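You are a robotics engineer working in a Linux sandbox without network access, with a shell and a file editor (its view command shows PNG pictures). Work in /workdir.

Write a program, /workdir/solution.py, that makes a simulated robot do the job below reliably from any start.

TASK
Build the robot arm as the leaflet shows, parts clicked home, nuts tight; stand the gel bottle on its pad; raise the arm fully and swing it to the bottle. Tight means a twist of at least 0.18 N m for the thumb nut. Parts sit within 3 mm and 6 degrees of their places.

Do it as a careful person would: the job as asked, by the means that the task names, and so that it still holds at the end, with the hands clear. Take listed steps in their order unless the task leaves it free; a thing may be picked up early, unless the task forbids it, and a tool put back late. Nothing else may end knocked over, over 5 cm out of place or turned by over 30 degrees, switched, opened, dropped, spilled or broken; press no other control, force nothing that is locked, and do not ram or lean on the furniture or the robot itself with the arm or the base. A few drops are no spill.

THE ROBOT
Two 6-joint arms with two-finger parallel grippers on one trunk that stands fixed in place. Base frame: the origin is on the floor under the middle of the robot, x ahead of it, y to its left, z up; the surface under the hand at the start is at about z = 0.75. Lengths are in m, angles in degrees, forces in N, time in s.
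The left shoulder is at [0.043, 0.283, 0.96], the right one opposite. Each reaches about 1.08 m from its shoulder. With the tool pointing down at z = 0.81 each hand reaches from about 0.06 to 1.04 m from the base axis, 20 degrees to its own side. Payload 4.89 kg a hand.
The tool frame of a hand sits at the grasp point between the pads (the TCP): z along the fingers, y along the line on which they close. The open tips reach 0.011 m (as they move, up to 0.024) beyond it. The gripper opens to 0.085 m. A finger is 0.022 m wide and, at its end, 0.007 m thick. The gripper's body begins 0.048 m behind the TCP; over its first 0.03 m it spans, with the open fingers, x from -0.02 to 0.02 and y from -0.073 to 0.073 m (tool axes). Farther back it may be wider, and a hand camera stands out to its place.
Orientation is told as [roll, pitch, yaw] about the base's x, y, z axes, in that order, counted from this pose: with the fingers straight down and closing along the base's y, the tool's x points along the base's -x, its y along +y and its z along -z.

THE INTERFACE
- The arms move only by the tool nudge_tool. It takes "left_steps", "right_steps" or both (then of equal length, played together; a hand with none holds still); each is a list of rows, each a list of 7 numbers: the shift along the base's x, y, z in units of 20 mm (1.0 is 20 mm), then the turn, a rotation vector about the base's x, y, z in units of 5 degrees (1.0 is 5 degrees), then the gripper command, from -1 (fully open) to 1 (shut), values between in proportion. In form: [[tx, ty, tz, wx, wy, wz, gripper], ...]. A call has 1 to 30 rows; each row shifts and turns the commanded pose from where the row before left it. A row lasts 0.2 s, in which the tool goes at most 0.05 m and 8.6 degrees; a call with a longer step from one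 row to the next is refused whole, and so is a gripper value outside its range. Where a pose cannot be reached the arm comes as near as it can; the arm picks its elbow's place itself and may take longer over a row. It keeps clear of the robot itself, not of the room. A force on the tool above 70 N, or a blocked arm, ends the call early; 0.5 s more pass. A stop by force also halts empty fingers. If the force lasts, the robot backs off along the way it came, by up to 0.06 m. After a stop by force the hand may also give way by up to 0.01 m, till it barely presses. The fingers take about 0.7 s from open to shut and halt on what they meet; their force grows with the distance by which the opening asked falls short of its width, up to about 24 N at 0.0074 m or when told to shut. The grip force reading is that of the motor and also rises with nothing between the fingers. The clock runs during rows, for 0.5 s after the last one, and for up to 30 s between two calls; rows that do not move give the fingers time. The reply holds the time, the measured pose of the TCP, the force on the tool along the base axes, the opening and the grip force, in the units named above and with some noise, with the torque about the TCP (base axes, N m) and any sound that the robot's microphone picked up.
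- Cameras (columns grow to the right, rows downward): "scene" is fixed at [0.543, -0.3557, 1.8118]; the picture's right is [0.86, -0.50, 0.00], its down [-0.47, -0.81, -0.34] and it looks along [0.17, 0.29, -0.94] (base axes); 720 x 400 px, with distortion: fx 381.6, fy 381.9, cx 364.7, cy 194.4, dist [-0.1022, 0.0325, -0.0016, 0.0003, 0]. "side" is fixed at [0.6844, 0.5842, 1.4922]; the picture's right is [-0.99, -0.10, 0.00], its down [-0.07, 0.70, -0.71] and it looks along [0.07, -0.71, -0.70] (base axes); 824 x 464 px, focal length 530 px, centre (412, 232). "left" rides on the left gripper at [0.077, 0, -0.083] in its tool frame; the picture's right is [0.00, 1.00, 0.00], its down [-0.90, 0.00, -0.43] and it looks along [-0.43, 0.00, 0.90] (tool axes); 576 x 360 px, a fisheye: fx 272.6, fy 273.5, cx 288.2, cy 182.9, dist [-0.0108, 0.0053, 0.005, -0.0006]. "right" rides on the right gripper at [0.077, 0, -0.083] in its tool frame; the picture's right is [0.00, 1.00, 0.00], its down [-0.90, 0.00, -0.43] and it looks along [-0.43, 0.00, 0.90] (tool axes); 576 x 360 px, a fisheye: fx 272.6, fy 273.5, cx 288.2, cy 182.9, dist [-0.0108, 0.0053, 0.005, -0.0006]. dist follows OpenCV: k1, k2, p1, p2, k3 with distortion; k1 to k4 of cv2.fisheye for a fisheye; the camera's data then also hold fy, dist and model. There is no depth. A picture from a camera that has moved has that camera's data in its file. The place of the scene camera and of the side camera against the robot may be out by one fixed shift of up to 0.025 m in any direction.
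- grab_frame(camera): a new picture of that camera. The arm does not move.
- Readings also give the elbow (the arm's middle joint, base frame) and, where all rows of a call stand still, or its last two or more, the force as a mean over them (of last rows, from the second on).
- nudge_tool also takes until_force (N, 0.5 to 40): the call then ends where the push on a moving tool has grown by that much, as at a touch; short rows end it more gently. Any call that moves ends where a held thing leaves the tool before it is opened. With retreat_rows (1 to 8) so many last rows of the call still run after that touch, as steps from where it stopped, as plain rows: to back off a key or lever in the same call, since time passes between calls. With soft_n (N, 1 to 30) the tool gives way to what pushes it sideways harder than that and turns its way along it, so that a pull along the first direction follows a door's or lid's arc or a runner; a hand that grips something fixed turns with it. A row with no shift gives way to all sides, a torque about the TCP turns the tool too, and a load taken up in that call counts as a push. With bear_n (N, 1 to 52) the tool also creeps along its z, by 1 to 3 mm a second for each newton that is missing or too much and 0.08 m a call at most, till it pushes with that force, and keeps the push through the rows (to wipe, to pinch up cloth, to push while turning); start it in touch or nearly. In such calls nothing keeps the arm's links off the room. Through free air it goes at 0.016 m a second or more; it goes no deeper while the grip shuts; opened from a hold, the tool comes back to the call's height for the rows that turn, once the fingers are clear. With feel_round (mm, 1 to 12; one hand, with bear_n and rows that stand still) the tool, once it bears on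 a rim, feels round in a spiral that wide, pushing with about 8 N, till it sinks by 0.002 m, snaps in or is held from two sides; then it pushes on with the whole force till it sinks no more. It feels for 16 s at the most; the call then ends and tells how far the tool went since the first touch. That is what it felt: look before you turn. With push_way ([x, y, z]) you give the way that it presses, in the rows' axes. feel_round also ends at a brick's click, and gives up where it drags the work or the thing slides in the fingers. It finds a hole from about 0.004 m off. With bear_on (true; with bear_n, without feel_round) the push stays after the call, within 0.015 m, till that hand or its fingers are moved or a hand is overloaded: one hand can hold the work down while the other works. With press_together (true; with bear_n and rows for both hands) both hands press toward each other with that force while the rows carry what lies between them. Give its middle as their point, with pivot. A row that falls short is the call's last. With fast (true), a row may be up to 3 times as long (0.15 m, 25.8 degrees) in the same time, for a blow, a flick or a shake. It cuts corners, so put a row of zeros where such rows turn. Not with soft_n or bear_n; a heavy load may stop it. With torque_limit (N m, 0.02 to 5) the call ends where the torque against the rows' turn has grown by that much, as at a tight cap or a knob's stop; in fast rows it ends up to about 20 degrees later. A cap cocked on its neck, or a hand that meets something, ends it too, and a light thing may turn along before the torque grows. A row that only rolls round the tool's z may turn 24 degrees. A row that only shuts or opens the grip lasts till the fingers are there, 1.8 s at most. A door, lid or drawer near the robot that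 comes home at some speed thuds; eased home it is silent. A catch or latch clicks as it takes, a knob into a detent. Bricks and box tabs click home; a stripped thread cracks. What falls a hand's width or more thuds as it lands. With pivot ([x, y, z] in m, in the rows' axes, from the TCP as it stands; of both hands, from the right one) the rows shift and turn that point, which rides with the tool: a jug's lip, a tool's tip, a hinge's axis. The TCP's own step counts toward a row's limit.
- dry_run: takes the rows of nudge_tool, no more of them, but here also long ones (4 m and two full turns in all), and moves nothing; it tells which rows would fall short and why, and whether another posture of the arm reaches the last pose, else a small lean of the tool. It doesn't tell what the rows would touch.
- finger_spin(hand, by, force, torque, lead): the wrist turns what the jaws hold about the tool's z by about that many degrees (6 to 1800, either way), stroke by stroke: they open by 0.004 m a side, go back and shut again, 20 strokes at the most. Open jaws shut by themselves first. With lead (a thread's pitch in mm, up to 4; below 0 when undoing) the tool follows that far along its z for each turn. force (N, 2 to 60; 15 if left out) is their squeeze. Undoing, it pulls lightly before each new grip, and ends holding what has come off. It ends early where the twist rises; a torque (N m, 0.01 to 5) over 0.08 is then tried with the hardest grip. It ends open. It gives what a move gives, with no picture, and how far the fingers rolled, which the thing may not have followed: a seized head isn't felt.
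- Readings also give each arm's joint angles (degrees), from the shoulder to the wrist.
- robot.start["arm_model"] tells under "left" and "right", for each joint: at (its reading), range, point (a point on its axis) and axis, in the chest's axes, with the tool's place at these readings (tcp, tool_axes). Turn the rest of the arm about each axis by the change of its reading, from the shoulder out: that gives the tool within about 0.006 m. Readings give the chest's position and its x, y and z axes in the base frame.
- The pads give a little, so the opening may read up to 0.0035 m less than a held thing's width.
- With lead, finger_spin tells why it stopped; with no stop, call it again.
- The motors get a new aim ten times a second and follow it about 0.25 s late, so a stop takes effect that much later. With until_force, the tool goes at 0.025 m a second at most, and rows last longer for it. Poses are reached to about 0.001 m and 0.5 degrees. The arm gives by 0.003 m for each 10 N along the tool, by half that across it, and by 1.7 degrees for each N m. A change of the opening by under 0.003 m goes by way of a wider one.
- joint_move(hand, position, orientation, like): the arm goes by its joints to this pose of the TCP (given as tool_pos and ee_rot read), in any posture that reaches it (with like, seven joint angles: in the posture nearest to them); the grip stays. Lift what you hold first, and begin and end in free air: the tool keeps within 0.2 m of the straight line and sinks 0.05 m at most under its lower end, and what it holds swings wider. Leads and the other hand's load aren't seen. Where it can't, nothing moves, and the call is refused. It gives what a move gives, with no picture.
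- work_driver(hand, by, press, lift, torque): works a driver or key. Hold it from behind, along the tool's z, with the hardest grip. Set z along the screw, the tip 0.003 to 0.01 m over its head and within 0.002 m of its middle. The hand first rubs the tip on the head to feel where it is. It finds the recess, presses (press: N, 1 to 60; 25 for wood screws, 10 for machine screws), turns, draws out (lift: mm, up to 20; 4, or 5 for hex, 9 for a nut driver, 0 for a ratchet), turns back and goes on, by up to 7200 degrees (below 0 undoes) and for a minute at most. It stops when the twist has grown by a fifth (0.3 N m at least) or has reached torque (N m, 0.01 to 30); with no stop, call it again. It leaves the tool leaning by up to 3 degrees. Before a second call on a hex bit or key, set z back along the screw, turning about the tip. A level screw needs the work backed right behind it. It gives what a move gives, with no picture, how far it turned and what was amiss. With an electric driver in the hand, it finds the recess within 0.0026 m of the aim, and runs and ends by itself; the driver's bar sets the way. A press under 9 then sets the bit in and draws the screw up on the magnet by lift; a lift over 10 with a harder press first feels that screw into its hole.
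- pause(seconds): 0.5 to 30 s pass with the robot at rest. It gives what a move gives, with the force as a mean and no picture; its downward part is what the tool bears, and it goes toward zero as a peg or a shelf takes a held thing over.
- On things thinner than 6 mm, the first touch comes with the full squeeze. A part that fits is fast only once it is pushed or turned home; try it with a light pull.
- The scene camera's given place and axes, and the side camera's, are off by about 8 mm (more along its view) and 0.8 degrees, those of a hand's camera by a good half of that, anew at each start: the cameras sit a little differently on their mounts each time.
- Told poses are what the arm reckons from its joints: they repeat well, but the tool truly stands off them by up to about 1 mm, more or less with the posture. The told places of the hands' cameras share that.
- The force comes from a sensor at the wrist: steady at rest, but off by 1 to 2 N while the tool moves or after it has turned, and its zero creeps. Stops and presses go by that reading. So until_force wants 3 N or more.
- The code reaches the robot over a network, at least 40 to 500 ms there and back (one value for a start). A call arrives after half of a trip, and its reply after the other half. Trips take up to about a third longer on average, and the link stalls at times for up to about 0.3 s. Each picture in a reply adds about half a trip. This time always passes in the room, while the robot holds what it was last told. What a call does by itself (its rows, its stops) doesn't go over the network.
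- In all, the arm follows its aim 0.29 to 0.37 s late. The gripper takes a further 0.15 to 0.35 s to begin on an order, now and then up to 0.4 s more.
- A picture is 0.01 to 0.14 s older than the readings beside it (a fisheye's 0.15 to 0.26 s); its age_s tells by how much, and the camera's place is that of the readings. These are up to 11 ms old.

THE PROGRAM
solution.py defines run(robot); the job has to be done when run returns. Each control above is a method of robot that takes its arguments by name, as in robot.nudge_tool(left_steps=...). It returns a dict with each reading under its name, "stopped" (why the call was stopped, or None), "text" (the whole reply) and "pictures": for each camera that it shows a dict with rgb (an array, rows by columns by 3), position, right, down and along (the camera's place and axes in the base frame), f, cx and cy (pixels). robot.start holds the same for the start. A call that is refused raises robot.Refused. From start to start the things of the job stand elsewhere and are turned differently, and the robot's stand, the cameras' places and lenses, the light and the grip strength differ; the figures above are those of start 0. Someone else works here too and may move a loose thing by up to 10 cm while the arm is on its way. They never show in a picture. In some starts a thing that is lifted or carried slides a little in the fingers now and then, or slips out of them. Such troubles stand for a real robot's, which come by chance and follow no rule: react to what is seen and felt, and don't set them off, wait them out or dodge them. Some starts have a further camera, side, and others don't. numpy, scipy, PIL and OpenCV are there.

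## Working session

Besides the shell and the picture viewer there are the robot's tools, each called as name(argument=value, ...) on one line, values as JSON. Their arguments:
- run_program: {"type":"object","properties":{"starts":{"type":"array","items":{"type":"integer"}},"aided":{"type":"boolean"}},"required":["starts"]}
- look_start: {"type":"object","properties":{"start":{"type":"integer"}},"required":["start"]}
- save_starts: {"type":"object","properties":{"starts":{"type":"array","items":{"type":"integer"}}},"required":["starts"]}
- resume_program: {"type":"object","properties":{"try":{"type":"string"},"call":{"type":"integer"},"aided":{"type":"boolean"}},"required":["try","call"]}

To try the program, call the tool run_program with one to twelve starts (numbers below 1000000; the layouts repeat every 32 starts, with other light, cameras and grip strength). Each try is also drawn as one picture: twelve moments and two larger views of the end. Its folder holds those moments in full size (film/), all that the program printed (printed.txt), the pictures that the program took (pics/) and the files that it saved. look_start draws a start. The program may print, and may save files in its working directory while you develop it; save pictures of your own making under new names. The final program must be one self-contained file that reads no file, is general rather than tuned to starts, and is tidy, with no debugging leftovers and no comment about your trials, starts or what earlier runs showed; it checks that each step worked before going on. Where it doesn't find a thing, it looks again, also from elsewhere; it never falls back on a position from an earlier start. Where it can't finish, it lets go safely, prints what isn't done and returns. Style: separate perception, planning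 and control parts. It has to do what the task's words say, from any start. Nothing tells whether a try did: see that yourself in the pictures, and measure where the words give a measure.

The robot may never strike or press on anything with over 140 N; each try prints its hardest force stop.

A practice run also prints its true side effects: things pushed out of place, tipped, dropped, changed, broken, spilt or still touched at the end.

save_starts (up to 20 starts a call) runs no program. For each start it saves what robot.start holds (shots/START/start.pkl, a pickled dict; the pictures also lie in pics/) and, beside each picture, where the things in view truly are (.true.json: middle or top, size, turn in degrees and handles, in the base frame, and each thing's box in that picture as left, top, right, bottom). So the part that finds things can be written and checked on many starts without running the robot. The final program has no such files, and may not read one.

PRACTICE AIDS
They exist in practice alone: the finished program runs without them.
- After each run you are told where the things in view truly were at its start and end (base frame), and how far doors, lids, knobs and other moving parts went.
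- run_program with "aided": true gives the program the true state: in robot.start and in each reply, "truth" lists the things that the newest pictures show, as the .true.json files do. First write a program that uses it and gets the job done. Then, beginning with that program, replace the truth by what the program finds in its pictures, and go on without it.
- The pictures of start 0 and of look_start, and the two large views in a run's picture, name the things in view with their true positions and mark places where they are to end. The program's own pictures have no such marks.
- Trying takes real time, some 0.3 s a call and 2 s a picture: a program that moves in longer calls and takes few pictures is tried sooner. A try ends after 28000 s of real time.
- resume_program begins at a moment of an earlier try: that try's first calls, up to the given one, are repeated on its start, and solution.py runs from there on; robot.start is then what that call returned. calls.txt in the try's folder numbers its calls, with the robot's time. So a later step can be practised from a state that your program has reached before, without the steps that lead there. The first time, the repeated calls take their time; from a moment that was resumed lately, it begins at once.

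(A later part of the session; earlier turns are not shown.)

```bash
cd /workdir && cat src/10_geometry.py src/20_models.py
```

```text
import collections
import contextlib
import functools
import itertools
from dataclasses import dataclass, field

import cv2
import numpy as np
from scipy import ndimage
from scipy.spatial.transform import Rotation

# --------------------------------------------------------------------------------------
# Geometry. Lengths are in mm, angles in degrees, poses are 4 x 4 matrices.
# --------------------------------------------------------------------------------------

X, Y, Z = np.eye(3)


def unit(v):
    v = np.asarray(v, float)
    return v / (np.linalg.norm(v, axis=-1, keepdims=True) + 1e-12)


def dot(u, v):
    return np.sum(u * v, -1)


def pose(rot=np.eye(3), at=(0, 0, 0)):
    T = np.eye(4)
    T[:3, :3], T[:3, 3] = rot, at
    return T


def shift(x, y=None, z=None):
    return pose(at=x if y is None else (x, y, z))


def turn(axis, degrees=1.0, about=(0, 0, 0)):
    rot = cv2.Rodrigues(np.radians(np.asarray(axis, float) * degrees))[0]
    return pose(rot, about - rot @ np.asarray(about, float))


def twists(steps):
    """The poses for many steps of three shifts and a rotation vector."""
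    moves = np.tile(np.eye(4), (len(steps), 1, 1))
    moves[:, :3, :3] = Rotation.from_rotvec(steps[:, 3:], degrees=True).as_matrix()
    moves[:, :3, 3] = steps[:, :3]
    return moves


def swivel(u, v):
    """The shortest turn that takes the direction u to v."""
    axis = np.cross(unit(u), unit(v))
    if np.linalg.norm(axis) < 1e-6:
        axis = np.cross(u, np.roll(u, 1) * [1, 2, 3])
    return turn(unit(axis), angle(u, v))


def inv(T):
    return pose(T[:3, :3].T, -T[:3, :3].T @ T[:3, 3])


def apply(T, points):
    return np.asarray(points, float) @ T[:3, :3].T + T[:3, 3]


def rotvec(T):
    return Rotation.from_matrix(T[:3, :3]).as_rotvec(degrees=True)


def angle(u, v):
    return float(np.degrees(np.arccos(np.clip(unit(u) @ unit(v), -1, 1))))


def heading(T):
    return float(np.degrees(np.arctan2(T[1, 0], T[0, 0])))


def twist(step):
    """The pose for three shifts and a rotation vector."""
    return pose(cv2.Rodrigues(np.radians(step[3:]))[0], step[:3])


def untwist(T):
    return np.r_[T[:3, 3], rotvec(T)]


def blend(A, B, share):
    """The pose that lies this share of the way from A to B."""
    rot = turn(rotvec(B @ inv(A)), share)[:3, :3] @ A[:3, :3]
    return pose(rot, A[:3, 3] + share * (B[:3, 3] - A[:3, 3]))


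class Solid:
    """A convex prism: a counter-clockwise outline drawn out along z from low to high.

    sharp: how much its edges count in a picture. contrast: how strongly they show.
    """

    def __init__(self, outline, low, high, paint, frame=np.eye(4), smooth=False, sharp=1.0,
                 contrast=1.0):
        self.outline, self.low, self.high = np.asarray(outline, float), low, high
        self.paint, self.frame, self.smooth = paint, frame, smooth
        self.sharp, self.contrast = sharp, contrast
        self.runs = np.roll(self.outline, -1, 0) - self.outline
        self.sides = unit(np.cross(np.c_[self.runs, np.zeros(len(self.runs))], Z))
        normals = np.vstack([self.sides, Z, -Z]) @ frame[:3, :3].T
        offsets = np.r_[np.sum(self.sides[:, :2] * self.outline, 1), high, -low]
        self.planes = np.c_[normals, offsets + normals @ frame[:3, 3]]
        self.corners = apply(frame, [[*p, z] for p in self.outline for z in (low, high)])

    def moved(self, T):
        return Solid(self.outline, self.low, self.high, self.paint, T @ self.frame,
                     self.smooth, self.sharp, self.contrast)

    def edges(self, spacing):
        """Rows of point, direction, the two faces' normals and whether the faces blend."""
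        rows = []
        for i, (p, run, side) in enumerate(zip(self.outline, self.runs, self.sides)):
            along = unit([*run, 0])
            for s in _spread(np.linalg.norm(run), spacing, 0 if self.smooth else 1):
                rows.append([*(p + along[:2] * s), self.high, *along, *side, *Z, 0])
                if self.high - self.low > 0.5:
                    rows.append([*(p + along[:2] * s), self.low, *along, *side, *-Z, 0])
            if self.high - self.low > 2.5:
                for s in _spread(self.high - self.low, spacing, 1):
                    rows.append([*p, self.low + s, *Z, *side, *self.sides[i - 1], self.smooth])
        rows = np.array(rows)
        rows[:, :12] = (rows[:, :12].reshape(-1, 3) @ self.frame[:3, :3].T).reshape(-1, 12)
        rows[:, :3] += self.frame[:3, 3]
        return rows

    def patches(self, spacing):
        """Rows of point, normal and area that tile the surface."""
        rows = []
        lengths = np.linalg.norm(self.runs, axis=1)
        ends = np.cumsum(lengths)
        heights = _spread(self.high - self.low, spacing)
        if self.smooth:
            walk = _spread(ends[-1], min(spacing, ends[-1] / 6))
            walk = [(s, ends[-1] / len(walk)) for s in walk]
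        else:
            walk = [(end - s, length / len(_spread(length, spacing)))
                    for end, length in zip(ends, lengths) for s in _spread(length, spacing)]
        for s, width in walk:
            i = np.searchsorted(ends, s)
            p = self.outline[i] + self.runs[i] * (1 - (ends[i] - s) / lengths[i])
            area = width * (self.high - self.low) / len(heights)
            rows += [[*p, self.low + h, *self.sides[i], area] for h in heights]
        low, high = self.outline.min(0), self.outline.max(0)
        grid = low + np.array(list(itertools.product(*[_spread(d, spacing) for d in high - low])))
        grid = grid[np.all(grid @ self.sides[:, :2].T
                           <= np.sum(self.sides[:, :2] * self.outline, 1) + 1e-6, 1)]
        area = cv2.contourArea(self.outline.astype(np.float32)) / max(len(grid), 1)
        rows += [[*p, z, *n, area] for p in grid for z, n in ((self.high, Z), (self.low, -Z))]
        rows = np.array(rows)
        rows[:, :3] = apply(self.frame, rows[:, :3])
        rows[:, 3:6] = rows[:, 3:6] @ self.frame[:3, :3].T
        return rows


def _tagged(rows, *values):
    return np.c_[rows, np.tile(values, (len(rows), 1))]


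def _spread(length, spacing, margin=0.0):
    margin = min(margin, length / 4)
    count = max(1, round((length - 2 * margin) / spacing))
    return margin + (np.arange(count) + 0.5) * (length - 2 * margin) / count


def box(xs, ys, zs, paint, **more):
    (x0, x1), (y0, y1), (z0, z1) = [(-s / 2, s / 2) if np.isscalar(s) else sorted(s)
                                    for s in (xs, ys, zs)]
    return Solid([(x0, y0), (x1, y0), (x1, y1), (x0, y1)], z0, z1, paint, **more)


def rod(centre, diameter, zs, paint, **more):
    count = 12 if diameter < 8 else 24 if diameter < 40 else 64
    a = (np.arange(count) + 0.5) * 2 * np.pi / count
    outline = np.asarray(centre) + diameter / 2 * np.c_[np.cos(a), np.sin(a)]
    return Solid(outline, min(zs), max(zs), paint, smooth=True, **more)


def _sphere(count):
    z, around = 1 - (2 * np.arange(count) + 1) / count, np.arange(count) * 2.39996
    return np.c_[np.sqrt(1 - z * z)[:, None] * np.c_[np.cos(around), np.sin(around)], z]


SIGHTS = _sphere(200)


class Shape:
    """A rigid thing made of solids."""

    def __init__(self, solids, edge_spacing=2.0, patch_spacing=4.0):
        self.solids = solids
        self.edge_spacing, self.patch_spacing = edge_spacing, patch_spacing
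        self.planes = np.vstack([s.planes for s in solids]).astype(np.float32)
        self.firsts = np.cumsum([0] + [len(s.planes) for s in solids[:-1]])
        self.corners = np.vstack([s.corners for s in solids])
        self.low, self.high = self.corners.min(0), self.corners.max(0)
        self.middle = (self.low + self.high) / 2
        self.radius = np.linalg.norm(self.corners - self.middle, axis=1).max()

    def edges(self):
        """As Solid.edges, with the solid's sharpness and contrast in further columns."""
        rows = np.vstack([_tagged(s.edges(self.edge_spacing), s.sharp, s.contrast)
                          for s in self.solids if s.sharp])
        return rows[self.distance(rows[:, :3]) > -0.3]

    def patches(self):
        """As Solid.patches, the bare ones alone, with the solid's number in a further column."""
        rows = np.vstack([_tagged(s.patches(self.patch_spacing), i)
                          for i, s in enumerate(self.solids)])
        broad = Shape([s for s in self.solids if np.ptp(s.outline, axis=0).max() > 6])
        return rows[(broad.distance(rows[:, :3] + 0.03 * rows[:, 3:6]) > 0) & (rows[:, 6] > 2)]

    def contour(self, eye):
        """The edges that show from there: points and directions, weights and contrasts."""
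        rows = self.edges
        to_eye = unit(eye - rows[:, :3])
        first, second = (np.sum(rows[:, i:i + 3] * to_eye, 1) > 0 for i in (6, 9))
        rim, crease = first != second, first & second & (rows[:, 12] == 0)
        keep = (rim | crease) & (np.abs(np.sum(rows[:, 3:6] * to_eye, 1)) < 0.94)
        keep[keep] = ~self.hides(rows[keep, :3], eye)
        return rows[keep, :6], np.where(rim[keep], 1.0, 0.35) * rows[keep, 13], rows[keep, 14]

    def contours(self):
        """For each of the SIGHTS, 80 rows of point, direction and the length that it stands for."""
        table = []
        for sight in SIGHTS:
            rows, trust, _ = self.contour(self.middle + 300 * sight)
            sums = np.cumsum(trust)
            rows = rows[np.searchsorted(sums, (np.arange(80) + 0.5) / 80 * sums[-1])]
            table.append(np.c_[rows, np.full(80, sums[-1] * self.edge_spacing / 80)])
        return np.array(table, np.float32)

    def distance(self, points):
        """How far points lie outside (near corners a little less); negative inside."""
        heights = self.planes[:, :3] @ np.asarray(points, np.float32).T - self.planes[:, 3:]
        return np.maximum.reduceat(heights, self.firsts).min(0)

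    def hides(self, points, eye, grown=-0.15):
        """Which points have this shape, grown by so much, between them and the eye."""
        start = (self.planes[:, :3] @ eye - self.planes[:, 3] - grown).astype(np.float32)[:, None]
        rate = self.planes[:, :3] @ (points - eye).T.astype(np.float32)
        rate[np.abs(rate) < 1e-6] = 1e-6
        at = -start / rate
        enters = np.maximum.reduceat(np.where(rate < 0, at, 0), self.firsts)
        leaves = np.minimum.reduceat(np.where(rate > 0, at, 1), self.firsts)
        return np.any(np.maximum(enters, 0) < np.minimum(leaves, 1), 0)


# --------------------------------------------------------------------------------------
# What is known beforehand: the kit's shapes, the leaflet's places and the gripper.
# A part's frame lies under its middle and is parallel to the base's once it is fitted.
# --------------------------------------------------------------------------------------

TABLE = 750.0
BOARD_TOP = 10.0
PLATE_TOP = 12.0
TURNTABLE_TOP = 22.0
ARM_TOP = 68.0
FOREARM_TOP = ARM_TOP + 12
BLOCK_TOP = FOREARM_TOP + 13
PIVOT = np.array([-100.0, 37.0, 60.0])
PAD = np.array([128.3, -64.5, PLATE_TOP])
STUDS, STUD_TOP = (-44.0, 8.0), 91.5
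THREAD_PITCH = 0.7
RAISED, SWUNG = 25.0, 24.0

# A paint is a list of shades: weight, then mean and spread of the logarithmic colour
# (brightness, red over green, green over blue).
PAINTS = dict(
    cream=[(0.75, (5.0, 0.045, 0.075), (0.3, 0.04, 0.045)),
           (0.25, (4.55, 0.06, 0.1), (0.25, 0.03, 0.04))],
    plate=[(1, (4.19, -0.06, -0.1), (0.2, 0.035, 0.035))],
    mat=[(1, (4.55, -0.05, -0.085), (0.2, 0.035, 0.035))],
    wood=[(1, (4.6, 0.28, 0.42), (0.3, 0.06, 0.14))],
    teal=[(0.7, (4.1, -0.48, -0.1), (0.38, 0.17, 0.05)),
          (0.3, (3.2, -0.7, -0.12), (0.55, 0.22, 0.055))],
    letters=[(1, (5.0, -0.01, 0.04), (0.28, 0.08, 0.06))],
    orange=[(0.55, (4.27, 0.6, 0.38), (0.3, 0.1, 0.14)),
            (0.45, (3.95, 0.73, 0.55), (0.33, 0.07, 0.14))],
    red=[(0.6, (4.25, 0.85, -0.02), (0.3, 0.28, 0.12)),
         (0.4, (4.0, 1.22, 0.05), (0.32, 0.18, 0.06))],
    blue=[(0.65, (4.5, -0.38, -0.39), (0.27, 0.14, 0.07)),
          (0.35, (4.1, -0.55, -0.45), (0.33, 0.1, 0.05))],
    brass=[(0.7, (4.25, 0.26, 0.92), (0.45, 0.08, 0.2)),
           (0.15, (3.4, 0.2, 0.95), (0.25, 0.06, 0.15)),
           (0.15, (3.3, 0.55, 1.7), (0.25, 0.06, 0.35))],
    black=[(0.8, (3.7, 0.01, -0.04), (0.35, 0.06, 0.06)),
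           (0.2, (3.05, 0.02, -0.04), (0.3, 0.08, 0.09))],
    steel=[(0.85, (4.35, 0.03, 0.0), (0.4, 0.07, 0.07)),
           (0.15, (3.95, 0.2, 0.13), (0.25, 0.15, 0.14))],
    navy=[(0.7, (4.1, 0.09, -0.38), (0.33, 0.08, 0.14)),
          (0.3, (3.7, 0.0, -0.65), (0.45, 0.14, 0.2))],
    gel=[(1, (4.68, 0.0, 0.11), (0.25, 0.08, 0.11))])
GROUND_PAINTS = {"plate", "mat", "wood"}

ALONG_X = turn(Y, 90)
ALONG_Y = turn(X, 90)


def _plate_solids():
    solids = [box(338.5, 188.5, (0, PLATE_TOP), "plate", sharp=0.15),
              rod(PAD[:2], 56.7, (PLATE_TOP, PLATE_TOP + 0.1), "orange"),
              rod(PAD[:2], 48.5, (PLATE_TOP, PLATE_TOP + 0.2), "cream"),
              Solid([(34, -8.4), (37.1, -24.6), (50.3, -14.1)], 12, 12.1, "cream"),
              box((71.2, 84.8), (18.5, 55.5), (PLATE_TOP, 67.5), "teal"),
              box((71.2, 84.8), (18.5, 21.2), (67.5, 72), "teal", sharp=0.5),
              box((71.2, 84.8), (52.8, 55.5), (67.5, 72), "teal", sharp=0.5)]
    for cell in (-117, -43):
        for x in (cell - 22, cell + 22):
            xs = (x - 2.8, x + 2.8)
            solids += [box(xs, (-74.6, -55.4), (PLATE_TOP, 15.5), None, sharp=0.5),
                       box(xs, (-77.2, -74.6), (PLATE_TOP, 25), None, sharp=0.5),
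                       box(xs, (-55.4, -52.8), (PLATE_TOP, 25), None, sharp=0.5)]
        for x, paint in ((cell - 34.5, None), (cell + 34.7, "red")):
            solids.append(box((x - 1.1, x + 1.1), (-70.8, -59.2), (PLATE_TOP, 27), paint))
    return solids


def _turntable_solids():
    cheek = [(-26, 21), (26, 21), (18, 64), (14, 72), (8, 76), (-8, 76), (-14, 72), (-18, 64)]
    across = shift(*PIVOT[:2], 0) @ ALONG_Y
    solids = [rod(PIVOT[:2], 111.5, (PLATE_TOP, 21.2), "teal")]
    for s in (-1, 1):
        solids += [Solid(cheek, *sorted((s * 16.8, s * 22.4)), "teal", across, sharp=0.4),
                   rod((0, PIVOT[2]), 15.7, (s * 22.4, s * 24.6), None, frame=across),
                   rod((PIVOT[0] + 9 * s, 77.5), 5.2, (21.2, 29), "cream")]
    return solids


def _upper_arm_solids():
    y = PIVOT[1]
    solids = [box((-155.3, 21.5), (y - 15.8, y + 15.8), (53, ARM_TOP - 0.4), "cream")]
    solids += [rod((x, y), 5, (ARM_TOP - 0.4, 75.5), "cream", sharp=0.3) for x in (-148.5, -134.5)]
    solids += [rod((x, y), 5.5, (ARM_TOP - 0.4, STUD_TOP), None) for x in STUDS]
    solids += [box((-73.9, 16.5), (57.8, 62.2), (s * 15.7, s * 15.9), "orange",
                   frame=shift(0, y, 0) @ ALONG_Y) for s in (-1, 1)]
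    return solids


def _board_solids():
    solids = [box(560, 300, (0, BOARD_TOP), "mat")]
    solids += [box((x - 5, x + 5), (-125, -85), (BOARD_TOP, 17), "wood") for x in (112, 232)]
    solids += [box((x - 4, x + 4), (y - 2, y + 2), (BOARD_TOP, 15), "wood")
               for x in (-247, -203, -157, -113) for y in (-114.5, -95.5)]
    return solids


PLATE, TURNTABLE, UPPER_ARM = _plate_solids(), _turntable_solids(), _upper_arm_solids()
BASE = Shape(PLATE + TURNTABLE + UPPER_ARM, 3.0, 12.0)
BOARD = Shape(_board_solids(), 8.0, 25.0)


def swing_pose(swung):
    return turn(Z, -swung, PIVOT)


def arm_pose(raised, swung):
    return swing_pose(swung) @ turn(Y, -raised, PIVOT)


def tip_reach(gap):
    """How far the fingertips stand out beyond the TCP at this opening."""
    return np.sqrt(57.5 ** 2 - (gap / 2 - 5.5) ** 2) - 33


@functools.lru_cache(None)
def gripper_shape(gap):
    """The hand in its tool frame. The first two solids are the pads."""
    half, tip = gap / 2 + 0.35, tip_reach(gap) - 0.2
    sideways = pose(np.array([Y, Z, X]).T)

    def bar(start, end, width, depth):
        run = unit(np.subtract(end, start)) * width / 2
        side = np.array([-run[1], run[0]])
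        ends = [start - side - run / 2, end - side + run / 2, end + run,
                end + side + run / 2, start + side - run / 2]
        return Solid(ends, -depth / 2, depth / 2, None, sideways, sharp=0)

    crank = np.radians(39 - 46 * gap / 85)
    knee = np.array([30.6 + 31.7 * np.cos(crank), -83.5 + 31.7 * np.sin(crank)])
    joint, knuckle = np.array([half + 7, tip - 44]), np.array([half + 25.5, tip - 50])
    pad = [(-11, 37.5), (-11, 3), (-8, 0), (8, 0), (11, 3), (11, 37.5)]
    finger = [Solid(pad, half, half + 6.6, None, shift(0, 0, tip) @ turn(X, -90)),
              box(14, (half + 6.6, half + 13), (tip - 38, tip - 6.5), None, sharp=0),
              bar(np.array([13.2, -77.5]), joint, 13, 35), bar(joint, knuckle, 13, 22),
              bar(knee, knuckle, 13, 28), bar(np.array([30.6, -83.5]), knee, 14, 14)]
    solids = [s.moved(turn(Z, a)) for s in finger for a in (0, 180)]
    palm = [(-40, -85), (40, -85), (40, -75), (21, -44), (-21, -44), (-40, -75)]
    solids += [Solid(palm, -16, 16, None, sideways, sharp=0),
               rod((0, 0), 78, (-150, -80), None, sharp=0)]
    return Shape(solids)


HAND_CAMERA = pose(np.array([Y, [-0.902, 0, -0.4317], [-0.4317, 0, 0.902]]).T, (77, 0, -83))


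@functools.lru_cache(None)
def hand_points(gap):
    """Points on the hand: close-set ones on the fingers' ends, and wide-set ones on the rest."""
    solids = gripper_shape(gap).solids
    ends = [s.edges(5.0)[:, :3] for s in solids[:4]] + [s.corners for s in solids[:4]]
    housings = [box(30, 30, (-28, 1), None, frame=HAND_CAMERA),
                box((-60, -35), 50, (-125, -80), None), rod((0, 0), 82, (-200, -150), None)]
    rest = [s.corners for s in solids[4:-1] + housings[:2]]
    rest += [Shape(solids[4:] + housings, patch_spacing=18).patches[:, :3]]
    return _thinned(np.vstack(ends), 3.0), _thinned(np.vstack(rest), 9.0)


def _thinned(points, spacing):
    """The points, without those that lie close to one that stands out farther."""
    kept = np.empty((0, 3))
    for point in points[np.argsort(-np.linalg.norm(points - points.mean(0), axis=1))]:
        if np.all(np.linalg.norm(kept - point, axis=1) > spacing):
            kept = np.vstack([kept, point])
    return kept
```

```bash
cd /workdir && cat src/25_kinds.py src/60_arm.py src/62_grasps.py
```

```text
def _sockets(xs, z=0.0, diameter=5.5):
    return [rod((x, 0), diameter, (z - 0.05, z + 0.05), None, sharp=2) for x in xs]


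def _cell_solids():
    axis = shift(0, 0, 9) @ ALONG_X
    return [rod((0, 0), 18, (-31.8, 20.2), "blue", frame=axis),
            rod((0, 0), 18, (20.2, 31.8), "red", frame=axis)]


def _cover_solids():
    """The cover, with the straight strokes of the word on its top."""
    top = (26.7, 26.8)
    stems = [(-65.1, -65.1, -13.2, 13), (-49, -49, 0.5, 8.5), (-41.5, -41.5, -5.5, 5.5),
             (-21, -21, -5.5, 5.5), (-7.3, -13.8, -13.2, 13), (-6, 0, -8, 8), (7.6, 1.6, -8, 8),
             (8.6, 15.2, -13.2, 13), (23.3, 23.3, -13.2, 13), (48.1, 48.1, -13.2, 13),
             (64.6, 64.6, 1.5, 8.5), (66, 59.5, -13.2, -3.3)]
    bars = [(-62.2, -52, 10.8), (-62.2, -52, -2), (-36, -26.5, 11.1), (-36, -26.5, -11.2),
            (26.2, 41, 10.8), (26.2, 40, 0), (26.2, 41.6, -11), (51, 62, 10.8), (51, 62, -1)]
    solids = [box(154.5, 32, (0, top[0]), "teal"), box(150, 27, (-0.1, 0), "teal", sharp=0.7)]
    solids += [Solid([(a - 2.8, low), (a + 2.8, low), (b + 2.8, high), (b - 2.8, high)], *top,
                     "letters", sharp=0.8) for a, b, low, high in stems]
    return solids + [box((a, b), (y - 2.2, y + 2.2), top, "letters", sharp=0.8) for a, b, y in bars]


def _motor_solids(size, paint, can, height, sockets):
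    return [box(*size[:2], (0, size[2]), paint),
            rod((0, 0), can, (size[2], height - 5), "steel", sharp=0.6),
            rod((0, 0), can - 2.4, (height - 5, height - 2), "black"),
            rod((0, 0), 5.4, (height - 2, height), "black", sharp=0.3),
            *_sockets((-sockets, sockets))]


def _block_solids():
    solids = [box(27.8, 57.6, (0, 12.8), "orange"), rod((0, 0), 13.6, (12.8, 16.3), "steel")]
    return solids + _sockets((-7, 7)) + [rod((x, y), 5, (12.8, 20.8), "orange", sharp=0.3)
                                         for x in (-7, 7) for y in (-22.5, 22.5)]


def _jaw_solids():
    return [box((-34.8, -7), 13, (0, 12.9), "cream"), box((-7, 17), 9.4, (0.5, 12.6), "cream"),
            box((17, 34.8), 11, (1, 12), "black"), *_sockets((-28, -14))]


def _forearm_solids():
    solids = [box(164.6, 27.8, (0, 11.5), "teal")]
    solids += _sockets((-66.5, -14.5)) + _sockets((-66.5, -14.5), 11.5)
    return solids + [rod((x, 0), 5, (11.5, 19.3), None, sharp=0.8, contrast=0.45)
                     for x in (18.5, 32.5, 60.5, 74.5)]


def _nut_solids():
    return [rod((0, 0), 24.5, (4.8, 13.8), "black"), rod((0, 0), 13, (0, 4.8), "black", sharp=0.3),
            *(rod((0, 0), 5.4, (z - 0.05, z + 0.05), None, sharp=0.5) for z in (0, 13.8))]


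def _bottle_solids():
    """The cap, the gel as it shows through the clear bottle, and the bottle's empty top."""
    a = (np.arange(32) + 0.5) * np.pi / 16
    ring = np.c_[np.cos(a), np.sin(a)]
    oval = np.sign(ring) * np.abs(ring) ** 0.8 * (18.1, 11.3)
    return [rod((0, 0), 22.6, (76.8, 102), "navy"),
            Solid(oval, 0, 63, "gel", smooth=True, sharp=0.5),
            Solid(oval, 63, 72, None, smooth=True, sharp=0)]


@dataclass(eq=False)
class Kind:
    """A kind of loose part. Its first solid has the paint by which it is sought.

    downs: the directions in its frame that can face the ground, the proper one first.
    holds: where fingers may take it, as a box's middle and size and the axes to close along.
    alike: how many turns about its z leave it the same.
    seats: its places in the base's frame.
    bulge: by how much it may be wider between the fingers than a hold says.
    """
    name: str
    solids: list
    downs: list
    holds: list
    alike: int
    seats: list
    clicks: bool = True
    rolls: bool = False
    host: object = None
    bulge: float = 3.0

    def __post_init__(self):
        size = np.ptp(np.vstack([s.corners for s in self.solids]), axis=0).max()
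        self.shape = Shape(self.solids, 1.5, 6.0 if size < 120 else 8.5)
        self.symmetries = [turn(Z, a) for a in np.arange(self.alike) * 360 / self.alike]
        self.seats = [shift(seat) for seat in self.seats]

    def levelled(self, T):
        """The pose, turned about the middle till the nearest face to lie on is level."""
        down = max(self.downs, key=lambda d: -T[2, :3] @ d)
        middle = apply(T, self.shape.middle)
        return shift(middle) @ swivel(T[:3, :3] @ down, -Z) @ shift(-middle) @ T

    def unrolled(self, T):
        """For a part that is round about its x, the like pose whose y is level."""
        roll = np.degrees(np.arctan2(-T[2, 1], T[2, 2])) if self.rolls else 0
        return T @ turn(X, roll, self.shape.middle)

    def rest(self, down):
        """The pose in which it lies that way on z = 0 with its middle over the origin."""
        T = swivel(down, -Z)
        middle = apply(T, self.shape.middle)
        return shift(-middle[0], -middle[1], -apply(T, self.shape.corners)[:, 2].min()) @ T


LINE = PIVOT[1]
CELL = Kind("cell", _cell_solids(), [-Z],
            [((0, 0, 9), (40, 18, 14), "y"), ((0, 0, 9), (63.6, 16, 16), "x")], 1,
            [(-117, -65, 15.5), (-43, -65, 15.5)], rolls=True)
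COVER = Kind("battery cover", _cover_solids(), [-Z, Y, -Y, Z, X, -X],
             [((x, 0, 13.3), (44, 32, 26.7), "yz") for x in (0, -52, 52)], 1,
             [(-80, -65, PLATE_TOP)])
WEIGHT = Kind("counterweight", [box(25.6, 29.6, (0, 17.8), "brass"), *_sockets((-7, 7))],
              [-Z, Y, X, Z], [((0, 0, 8.9), (25.6, 29.6, 17.8), "xyz")], 2,
              [(-141.5, LINE, ARM_TOP)])
SHOULDER = Kind("shoulder motor", _motor_solids((35.7, 25.3, 44.2), "orange", 22.6, 75, 9),
                [-Z, Y, X], [((0, 0, z), (35.7, 25.6, 24), "xy") for z in (32, 20)], 2,
                [(PIVOT[0], 77.5, TURNTABLE_TOP)])
FOREARM = Kind("forearm", _forearm_solids(), [-Z, Y, -Y, unit([-8.3, 0, 98.3]), X, -X],
               [((x, 0, 5.7), (40, 27.8, 11.5), axes)
                for x, axes in ((0, "yz"), (-40, "yz"), (40, "y"))]
               + [((46.5, 0, 15.4), (61, 6, 7.8), "x")], 1,
               [(22.5, LINE, ARM_TOP)], clicks=False)
NUT = Kind("thumb nut", _nut_solids(), [-Z, X, Z], [((0, 0, 7.3), (16, 24.5, 13), "y")], 24,
           [(x, LINE, FOREARM_TOP) for x in STUDS], clicks=False)
BLOCK = Kind("gripper block", _block_solids(), [-Z, Y, X, Z],
             [((0, 0, 6.4), (27.8, 57.6, 12.8), "xy")], 2, [(90, LINE, FOREARM_TOP)],
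             host=FOREARM)
WRIST = Kind("wrist motor", _motor_solids((28, 21.7, 15.6), "cream", 16.5, 37.8, 7), [-Z, Y, X],
             [((0, 0, 7.7), (28, 22, 15.5), "xy")], 2, [(48, LINE, FOREARM_TOP)], host=FOREARM)
JAW = Kind("jaw", _jaw_solids(), [-Z, Y, -Y, Z],
           [((-21, 0, 6.4), (27.8, 13, 12.9), "yz"), ((0, 0, 6.4), (69.6, 11, 11), "x")], 1,
           [(111, LINE + y, BLOCK_TOP) for y in (-22.5, 22.5)], host=BLOCK)
BOTTLE = Kind("gel bottle", _bottle_solids(), [-Z, Y],
              [((0, 0, z), (35.5, 24.8, 30), "xy") for z in (56, 44)], 2, [PAD], clicks=False,
              bulge=13)

LEAFLET = [CELL, CELL, COVER, WEIGHT, SHOULDER, FOREARM, NUT, NUT, BLOCK, WRIST, JAW, JAW, BOTTLE]


# --------------------------------------------------------------------------------------
# Planning: what an arm reaches
# --------------------------------------------------------------------------------------

DOWN = pose(np.diag([-1.0, 1.0, -1.0]))


class Arm:
    """The geometry of one arm in its elbow-up posture."""

    UPPER, LOWER, WRIST, TOOL, OFFSET = 425.0, 392.0, 100.0, 242.0, 134.0
    ROLL_LIMIT, OVERREACH = 168.0, 350.0

    def __init__(self, start, side):
        self.side = side
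        self.sign = 1 if side == "left" else -1
        chest = np.array(start["chest position"]) * 1000
        self.shoulder = chest + np.array(start["arm_model"][side]["point"][0]) * 1000
        self.rest = shift(430, self.sign * 560, 1120) @ DOWN

    def _wrist(self, at, z):
        """The arm's stretch, its sideways axis, the wrist's axis and its first joint's place."""
        centre = at - self.TOOL * z - self.shoulder
        radius = np.maximum(np.hypot(centre[..., 0], centre[..., 1]), self.OFFSET + 1)
        bearing = (np.arctan2(centre[..., 1], centre[..., 0])
                   + self.sign * np.arcsin(self.OFFSET / radius))
        ahead = np.stack([np.cos(bearing), np.sin(bearing), 0 * bearing], -1)
        across = np.cross(Z, ahead)
        axis = unit(np.cross(z, across))
        joint = centre - self.WRIST * axis
        return np.hypot(dot(joint, ahead), joint[..., 2]), across, axis, joint + self.shoulder

    def roll(self, T):
        y, z = T[..., :3, 1], T[..., :3, 2]
        axis = self._wrist(T[..., :3, 3], z)[2]
        return np.degrees(np.arctan2(dot(y, axis), dot(y, np.cross(axis, z))))

    def tool_pose(self, at, z, roll):
        axis = self._wrist(at, z)[2]
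        y = np.cos(np.radians(roll)) * np.cross(axis, z) + np.sin(np.radians(roll)) * axis
        return pose(np.array([np.cross(y, z), y, z]).T, at)

    def slack(self, T):
        """By how many mm the arm could stretch further; negative where it can't take the pose."""
        at, z = T[..., :3, 3], T[..., :3, 2]
        stretch, across, _, joint = self._wrist(at, z)
        awkward = ((np.abs(self.roll(T)) > self.ROLL_LIMIT) | (np.abs(dot(z, across)) > 0.9)
                   | (stretch < 260) | (joint[..., 2] < TABLE + 120)
                   | (self.sign * at[..., 1] < -self.OVERREACH))
        return np.where(awkward, -1000.0, self.UPPER + self.LOWER - 2 - stretch)

    def wrist_points(self, T):
        """Points on the undersides of the wrist's three housings."""
        at, z = T[..., :3, 3], T[..., :3, 2]
        _, across, _, joint = self._wrist(at, z)
        centres = [at - self.TOOL * z, at - (self.TOOL + 40) * z]
        centres += [joint + aside * self.sign * across for aside in (-30, 0, 80, 150)]
        ring = np.array([[0, 0, -50], [38, 0, -30], [-38, 0, -30], [0, 38, -30], [0, -38, -30]])
        return np.concatenate([c[..., None, :] + ring for c in centres], -2)

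    def drawn_in(self, T, slack=12.0):
        """The pose, moved toward the shoulder till the arm has that much slack."""
        at, z, roll = T[:3, 3].copy(), T[:3, 2], self.roll(T)
        for _ in range(4):
            excess = self._wrist(at, z)[0] - (self.UPPER + self.LOWER - 2 - slack)
            if excess > 0:
                at[:2] -= unit((at - self.TOOL * z - self.shoulder)[:2]) * excess * 1.05
        return self.tool_pose(at, z, roll)

    def path(self, A, B, step, step_angle=8.0):
        """Poses from A to B in even steps; the last joint turns the way that its range allows."""
        first, last = self.roll(A), self.roll(B)
        count = int(np.ceil(max(np.linalg.norm(B[:3, 3] - A[:3, 3]) / step, 1)))
        while True:
            poses = [self.tool_pose(A[:3, 3] + s * (B[:3, 3] - A[:3, 3]),
                                    unit(A[:3, 2] + s * (B[:3, 2] - A[:3, 2])),
                                    first + s * (last - first))
                     for s in np.arange(1, count + 1) / count]
            widest = max(np.linalg.norm(rotvec(Q @ inv(P))) for P, Q in zip([A] + poses, poses))
            if widest <= step_angle:
                return poses
            count = int(count * widest / step_angle) + 1

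    def look_pose(self, target, distance, bearing, slant):
        """The tool's pose that shows the target a little above the fingers in the picture."""
        aim = turn(Z, bearing) @ turn(Y, -slant)
        eye = np.asarray(target, float) + distance * aim[:3, 2]
        camera = shift(eye) @ aim @ turn(Y, -9) @ pose(np.array([Y, X, -Z]).T)
        return camera @ inv(HAND_CAMERA)


# --------------------------------------------------------------------------------------
# Planning: grasps, and the ways of a part from where it lies to its seat
# --------------------------------------------------------------------------------------

PLAY = 7.0


class Grasps:
    """All ways to take a kind of part: the tool's pose in its frame, the width and a cost."""

    def __init__(self, kind):
        self.kind = kind
        rows = [row for middle, size, axes in kind.holds for axis in axes
                for row in self._around(np.array(middle), np.array(size), "xyz".index(axis))
                if self._clear(*row[:2])]
        self.poses, self.widths, self.costs = (np.array(column) for column in zip(*rows))

    def _around(self, middle, size, axis):
        kind, width = self.kind, size[axis]
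        y, u, v = np.roll(np.eye(3), -axis, 0)
        face = np.mgrid[-0.475:0.48:0.05, -0.475:0.48:0.05].reshape(2, -1).T @ [u * size, v * size]
        extra = abs(middle[0] - kind.shape.middle[0]) / 100 + (width > 45) / 2
        extra += 4 * (kind is BOTTLE and axis == 0)
        for a in np.radians([*range(0, 360, 15), *((177, 183) if kind is NUT else ())]):
            z = np.cos(a) * u + np.sin(a) * v
            x = np.cross(y, z)
            bites = np.unique(np.minimum([12, 7.5, 4.5, 2, -0.5, -2], np.abs(z) @ size / 2 - 2))
            if kind is CELL and axis == 1 or kind is NUT and abs(z[2]) < 0.9:
                bites = bites[bites >= 2]
            asides = (0, -6, 6) if np.abs(x) @ size < 25 else (0,)
            for bite, aside, side in itertools.product(bites, asides, (1, -1)):
                on_pad = (np.abs(face @ x - aside) < 11) & (face @ z < bite)
                area = on_pad.mean() * (u @ size) * (v @ size)
                at = middle + aside * x + (bite - tip_reach(width - 2)) * z
                if area > (25 if width > 60 else 60):
                    yield (pose(np.array([side * x, side * y, z]).T, at), width,
                           90 / area + abs(aside) / 20 + extra)

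    def _clear(self, G, width):
        """Whether the open hand keeps off the part, and the part off the hand."""
        part, hand = self.kind.shape, gripper_shape(width + PLAY)
        surface = np.vstack([part.corners, part.patches[:, :3]])
        return (part.distance(apply(G, np.vstack(hand_points(width + PLAY)))).min() > 2
                and hand.distance(apply(inv(G), surface)).min() > 2)


grasps_of = functools.lru_cache(None)(Grasps)


def way_out(T):
    """The direction in which open fingers leave a part: as upright as their pads allow."""
    y = T[..., :3, 1]
    return unit(Z - y * y[..., 2:])


def grasp_costs(kind, P, arms, terrain, rough=False):
    """What each grasp of the part at the pose P costs for each arm; infinite where it can't be.

    A rough reckoning knows of nothing in the way but the ground, and so never says too much.
    """
    grasps = grasps_of(kind)
    costs = np.full((len(arms), len(grasps.poses)), np.inf, np.float32)
    up = P[2, :3] @ grasps.poses[:, :3, :3]
    index = np.flatnonzero((up[:, 2] < -0.2) & (np.abs(up[:, 1]) < 0.58))
    tools, widths = P @ grasps.poses[index], grasps.widths[index]
    lean = np.arccos(np.minimum(-up[index, 2], 1))
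    shared = grasps.costs[index] + 1.6 * lean + 5 * up[index, 1] ** 2
    ground = apply(P, kind.shape.corners)[:, 2].min()
    for width in np.unique(widths):
        these = widths == width
        if rough:
            lowest = (tools[these, 2, :3] @ _outermost(width).T).min(1) + tools[these, 2, 3]
            shared[these] += np.where(lowest > ground + 1, 0, np.inf)
        else:
            shared[these] += _crowding(tools[these], width, terrain)
    tools, index, shared = (a[np.isfinite(shared)] for a in (tools, index, shared))
    for row, arm in zip(costs, arms):
        slack = np.minimum(arm.slack(tools), arm.slack(shift(0, 0, 40) @ tools) + 8)
        cost = shared + 0.08 * np.maximum(25 - slack, 0) + (np.abs(arm.roll(tools)) / 160) ** 6
        cost += np.maximum(-arm.sign * tools[:, 1, 3], 0) / 600
        if not rough:
            slack[terrain.clearance(terrain.wide, arm.wrist_points(tools)) < 12] = -1
        row[index] = np.where(slack > 1, cost, np.inf)
    return costs.ravel()


@functools.lru_cache(None)
def _outermost(width):
    points = np.vstack([*hand_points(width + PLAY), gripper_shape(width - 2).corners[:24]])
    return points[np.unique(np.argmax(SIGHTS @ points.T, 1))]


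def _crowding(tools, width, terrain):
    """The cost of what stands near the hand at these poses."""
    ends, rest = (carried(tools, points) for points in hand_points(width + PLAY))
    shut = carried(tools, gripper_shape(width - 2).corners[:24])
    backed = ends + 15 * np.float32(way_out(tools))[:, None]
    tight = np.min([terrain.clearance(terrain.tight, p) for p in (ends, shut, backed)], 0)
    fingers, body = (terrain.clearance(terrain.wide, p) for p in (ends, rest))
    unknown = np.minimum(*(terrain.clearance(terrain.clutter, p) for p in (ends, rest)))
    cost = (np.clip(-fingers, 0, 4) / 4 + np.clip(1.5 - tight, 0, 1.5) / 3
            + np.clip(10 - body, 0, 10) / 6 + np.clip(-unknown / 3, 0, 12))
    return np.where((tight > 0.2) & (body > 1.5), cost, np.inf)


def free_spots(world, terrain, count=12):
    """Places with level, bare ground around them, the roomiest first."""
    ground = np.maximum(terrain.tight, terrain.clutter)[::4, ::4]
    cells = np.indices(ground.shape).reshape(2, -1).T * 4 + terrain.ORIGIN
    points = np.c_[cells, np.zeros(len(cells))]
    level = world.level(points).reshape(ground.shape)
    bare = (ground < level + 1.5) & (ndimage.minimum_filter(level, 3) == level)
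    bare &= level < TABLE + BOARD_TOP + 5
    bare &= ((points[:, 0] > world.front) & (world.beyond_bench(points) == 0)).reshape(ground.shape)
    room = ndimage.distance_transform_edt(bare).ravel() * 4
    spots = []
    while len(spots) < count and room.max() > 24:
        spots.append(np.r_[cells[np.argmax(room)], level.ravel()[np.argmax(room)]])
        room[np.linalg.norm(cells - spots[-1][:2], axis=1) < 70] = 0
    return spots


def _resting_cost(kind, P, terrain):
    """The cost of setting a part down at P, where its ground should be level and free."""
    corners = apply(P, kind.shape.corners)
    ground = corners[:, 2].min()
    points = apply(P, kind.shape.patches[:, :3])
    around = np.vstack([points + [x, y, 0] for x, y in ((8, 8), (8, -8), (-8, 8), (-8, -8))])
    heights = np.maximum(*(terrain.under(h, around) for h in (terrain.tight, terrain.clutter)))
    if np.abs(heights - ground - 0.8).max() > 1.5:
        return np.inf
    tall = np.ptp(corners[:, 2]) / (kind.shape.high - kind.shape.low).min()
    return 0.3 * tall + 1.5 * np.mean(terrain.under(terrain.everything, around) > ground + 12)


def plan_release(part, held, origin, arm, world):
    """Where to put a load away: right below it if there is room, else where it came from."""
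    terrain, below = Terrain(world, [part]), world.settled(part.kind, part.pose)
    tool = below @ inv(held)
    width = np.ptp(apply(held, part.kind.solids[0].corners)[:, 1])
    cost = _resting_cost(part.kind, below, terrain) + _crowding(tool[None], width, terrain)[0]
    return below if cost < 8 and arm.slack(tool) > 0 else origin


@dataclass
class Transfer:
    """One carry: a part that has the pose start is taken at start @ grasp and brought to goal."""
    arm: Arm
    start: np.ndarray
    grasp: np.ndarray
    width: float
    goal: np.ndarray
    seat: np.ndarray
    cost: float


def plan_transfer(part, seats, world, arms, shunned=()):
    """The first carry of the cheapest way to one of the seats, by way of free spots if need be.

    seats: poses in the base's frame. shunned: poses of the tool that have failed before.
    """
    kind, terrain, grasps = part.kind, Terrain(world, [part]), grasps_of(part.kind)
    seats = [seat @ S for seat in seats for S in kind.symmetries]
    goals = [world.place(seat) for seat in seats]
    places = np.array([_seating_costs(kind, P, arms, terrain) for P in goals])
    plans = []
    for share in (0, 0.5, 1):
        righted = blend(part.pose, kind.levelled(part.pose), share)
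        righted[:3, 3] += part.middle - apply(righted, kind.shape.middle)
        starts = [righted @ S for S in kind.symmetries]
        picks = np.array([grasp_costs(kind, P, arms, terrain) for P in starts]) + 8 * share
        for (row, P), T in itertools.product(zip(picks, starts), shunned):
            alike = np.abs((P @ grasps.poses - T)[:, :3, 1:3]).max((1, 2)) < 0.3
            row += 3 * np.tile(alike, len(arms))
        pick = picks.min(0)
        steady = part.flat or share == 0 and kind.shape.radius > 30 and kind is not SHOULDER
        direct = pick + places.min(0) + (0 if part.flat else 1 if steady else 30)
        k, cost = np.argmin(direct), direct.min()
        goal, seat = goals[np.argmin(places[:, k])], seats[np.argmin(places[:, k])]
        if cost > 9 and np.isfinite(pick.min()):
            detour = _detour(kind, pick, places.min(0), world, arms, terrain)
            if detour[0] < cost:
                (cost, k, goal), seat = detour, None
        arm, g = divmod(k, len(grasps.poses))
        plans.append(Transfer(arms[arm], starts[np.argmin(picks[:, k])], grasps.poses[g],
                              grasps.widths[g], goal, seat, cost))
        if part.flat or cost < 16:
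            break
    best = min(plans, key=lambda plan: plan.cost)
    return best if np.isfinite(best.cost) else None


def _seating_costs(kind, P, arms, terrain):
    """As grasp_costs, but a part is pressed home with the tool upright or leaning but little."""
    grasps = grasps_of(kind)
    lean = np.degrees(np.arccos(np.clip(-grasps.poses[:, 2, 2], -1, 1)))
    lever = np.linalg.norm((grasps.poses @ [0, 0, 18, 1])[:, :2] - kind.holds[0][0][:2], axis=1)
    extra = (lean / 35) ** 2 + (lever / 15) ** 2
    if kind is NUT:
        extra = np.where(lean + lever < 5, 3 * lean, np.inf)
    extra[(lean > 50) | (grasps.widths > 60)] = np.inf
    return grasp_costs(kind, P, arms, terrain) + np.tile(extra, len(arms))


def _detour(kind, pick, place, world, arms, terrain):
    """The cost, the first grasp and the first stop of the best way with stops on free spots."""
    stops = [shift(spot) @ turn(Z, a) @ kind.rest(down) for spot in free_spots(world, terrain)
             for down in kind.downs for a in range(0, 360, 30)]
    stays = np.array([_resting_cost(kind, P, terrain) + 3 for P in stops])
    stops, stays = [P for P, c in zip(stops, stays) if np.isfinite(c)], stays[np.isfinite(stays)]
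    if not stops:
        return np.inf, None, None
    costs = np.array([grasp_costs(kind, P, arms, terrain, rough=True) for P in stops])
    checked = set()
    while True:
        onward, values = [place], []
        for _ in range(3):
            values.append((costs + onward[-1]).min(1) + stays)
            onward.append((costs + values[-1][:, None]).min(0))
        totals = pick + np.array(onward[1:])
        count, first = np.unravel_index(np.argmin(totals), totals.shape)
        if not np.isfinite(totals.min()):
            return np.inf, None, None
        chain, k = [], first
        for left in range(count, -1, -1):
            chain.append(np.argmin(costs[:, k] + values[left]))
            k = np.argmin(costs[chain[-1]] + onward[left])
        if checked.issuperset(chain):
            return totals.min(), first, stops[chain[0]]
        for n in set(chain) - checked:
            costs[n] = grasp_costs(kind, stops[n], arms, terrain)
        checked.update(chain)
```

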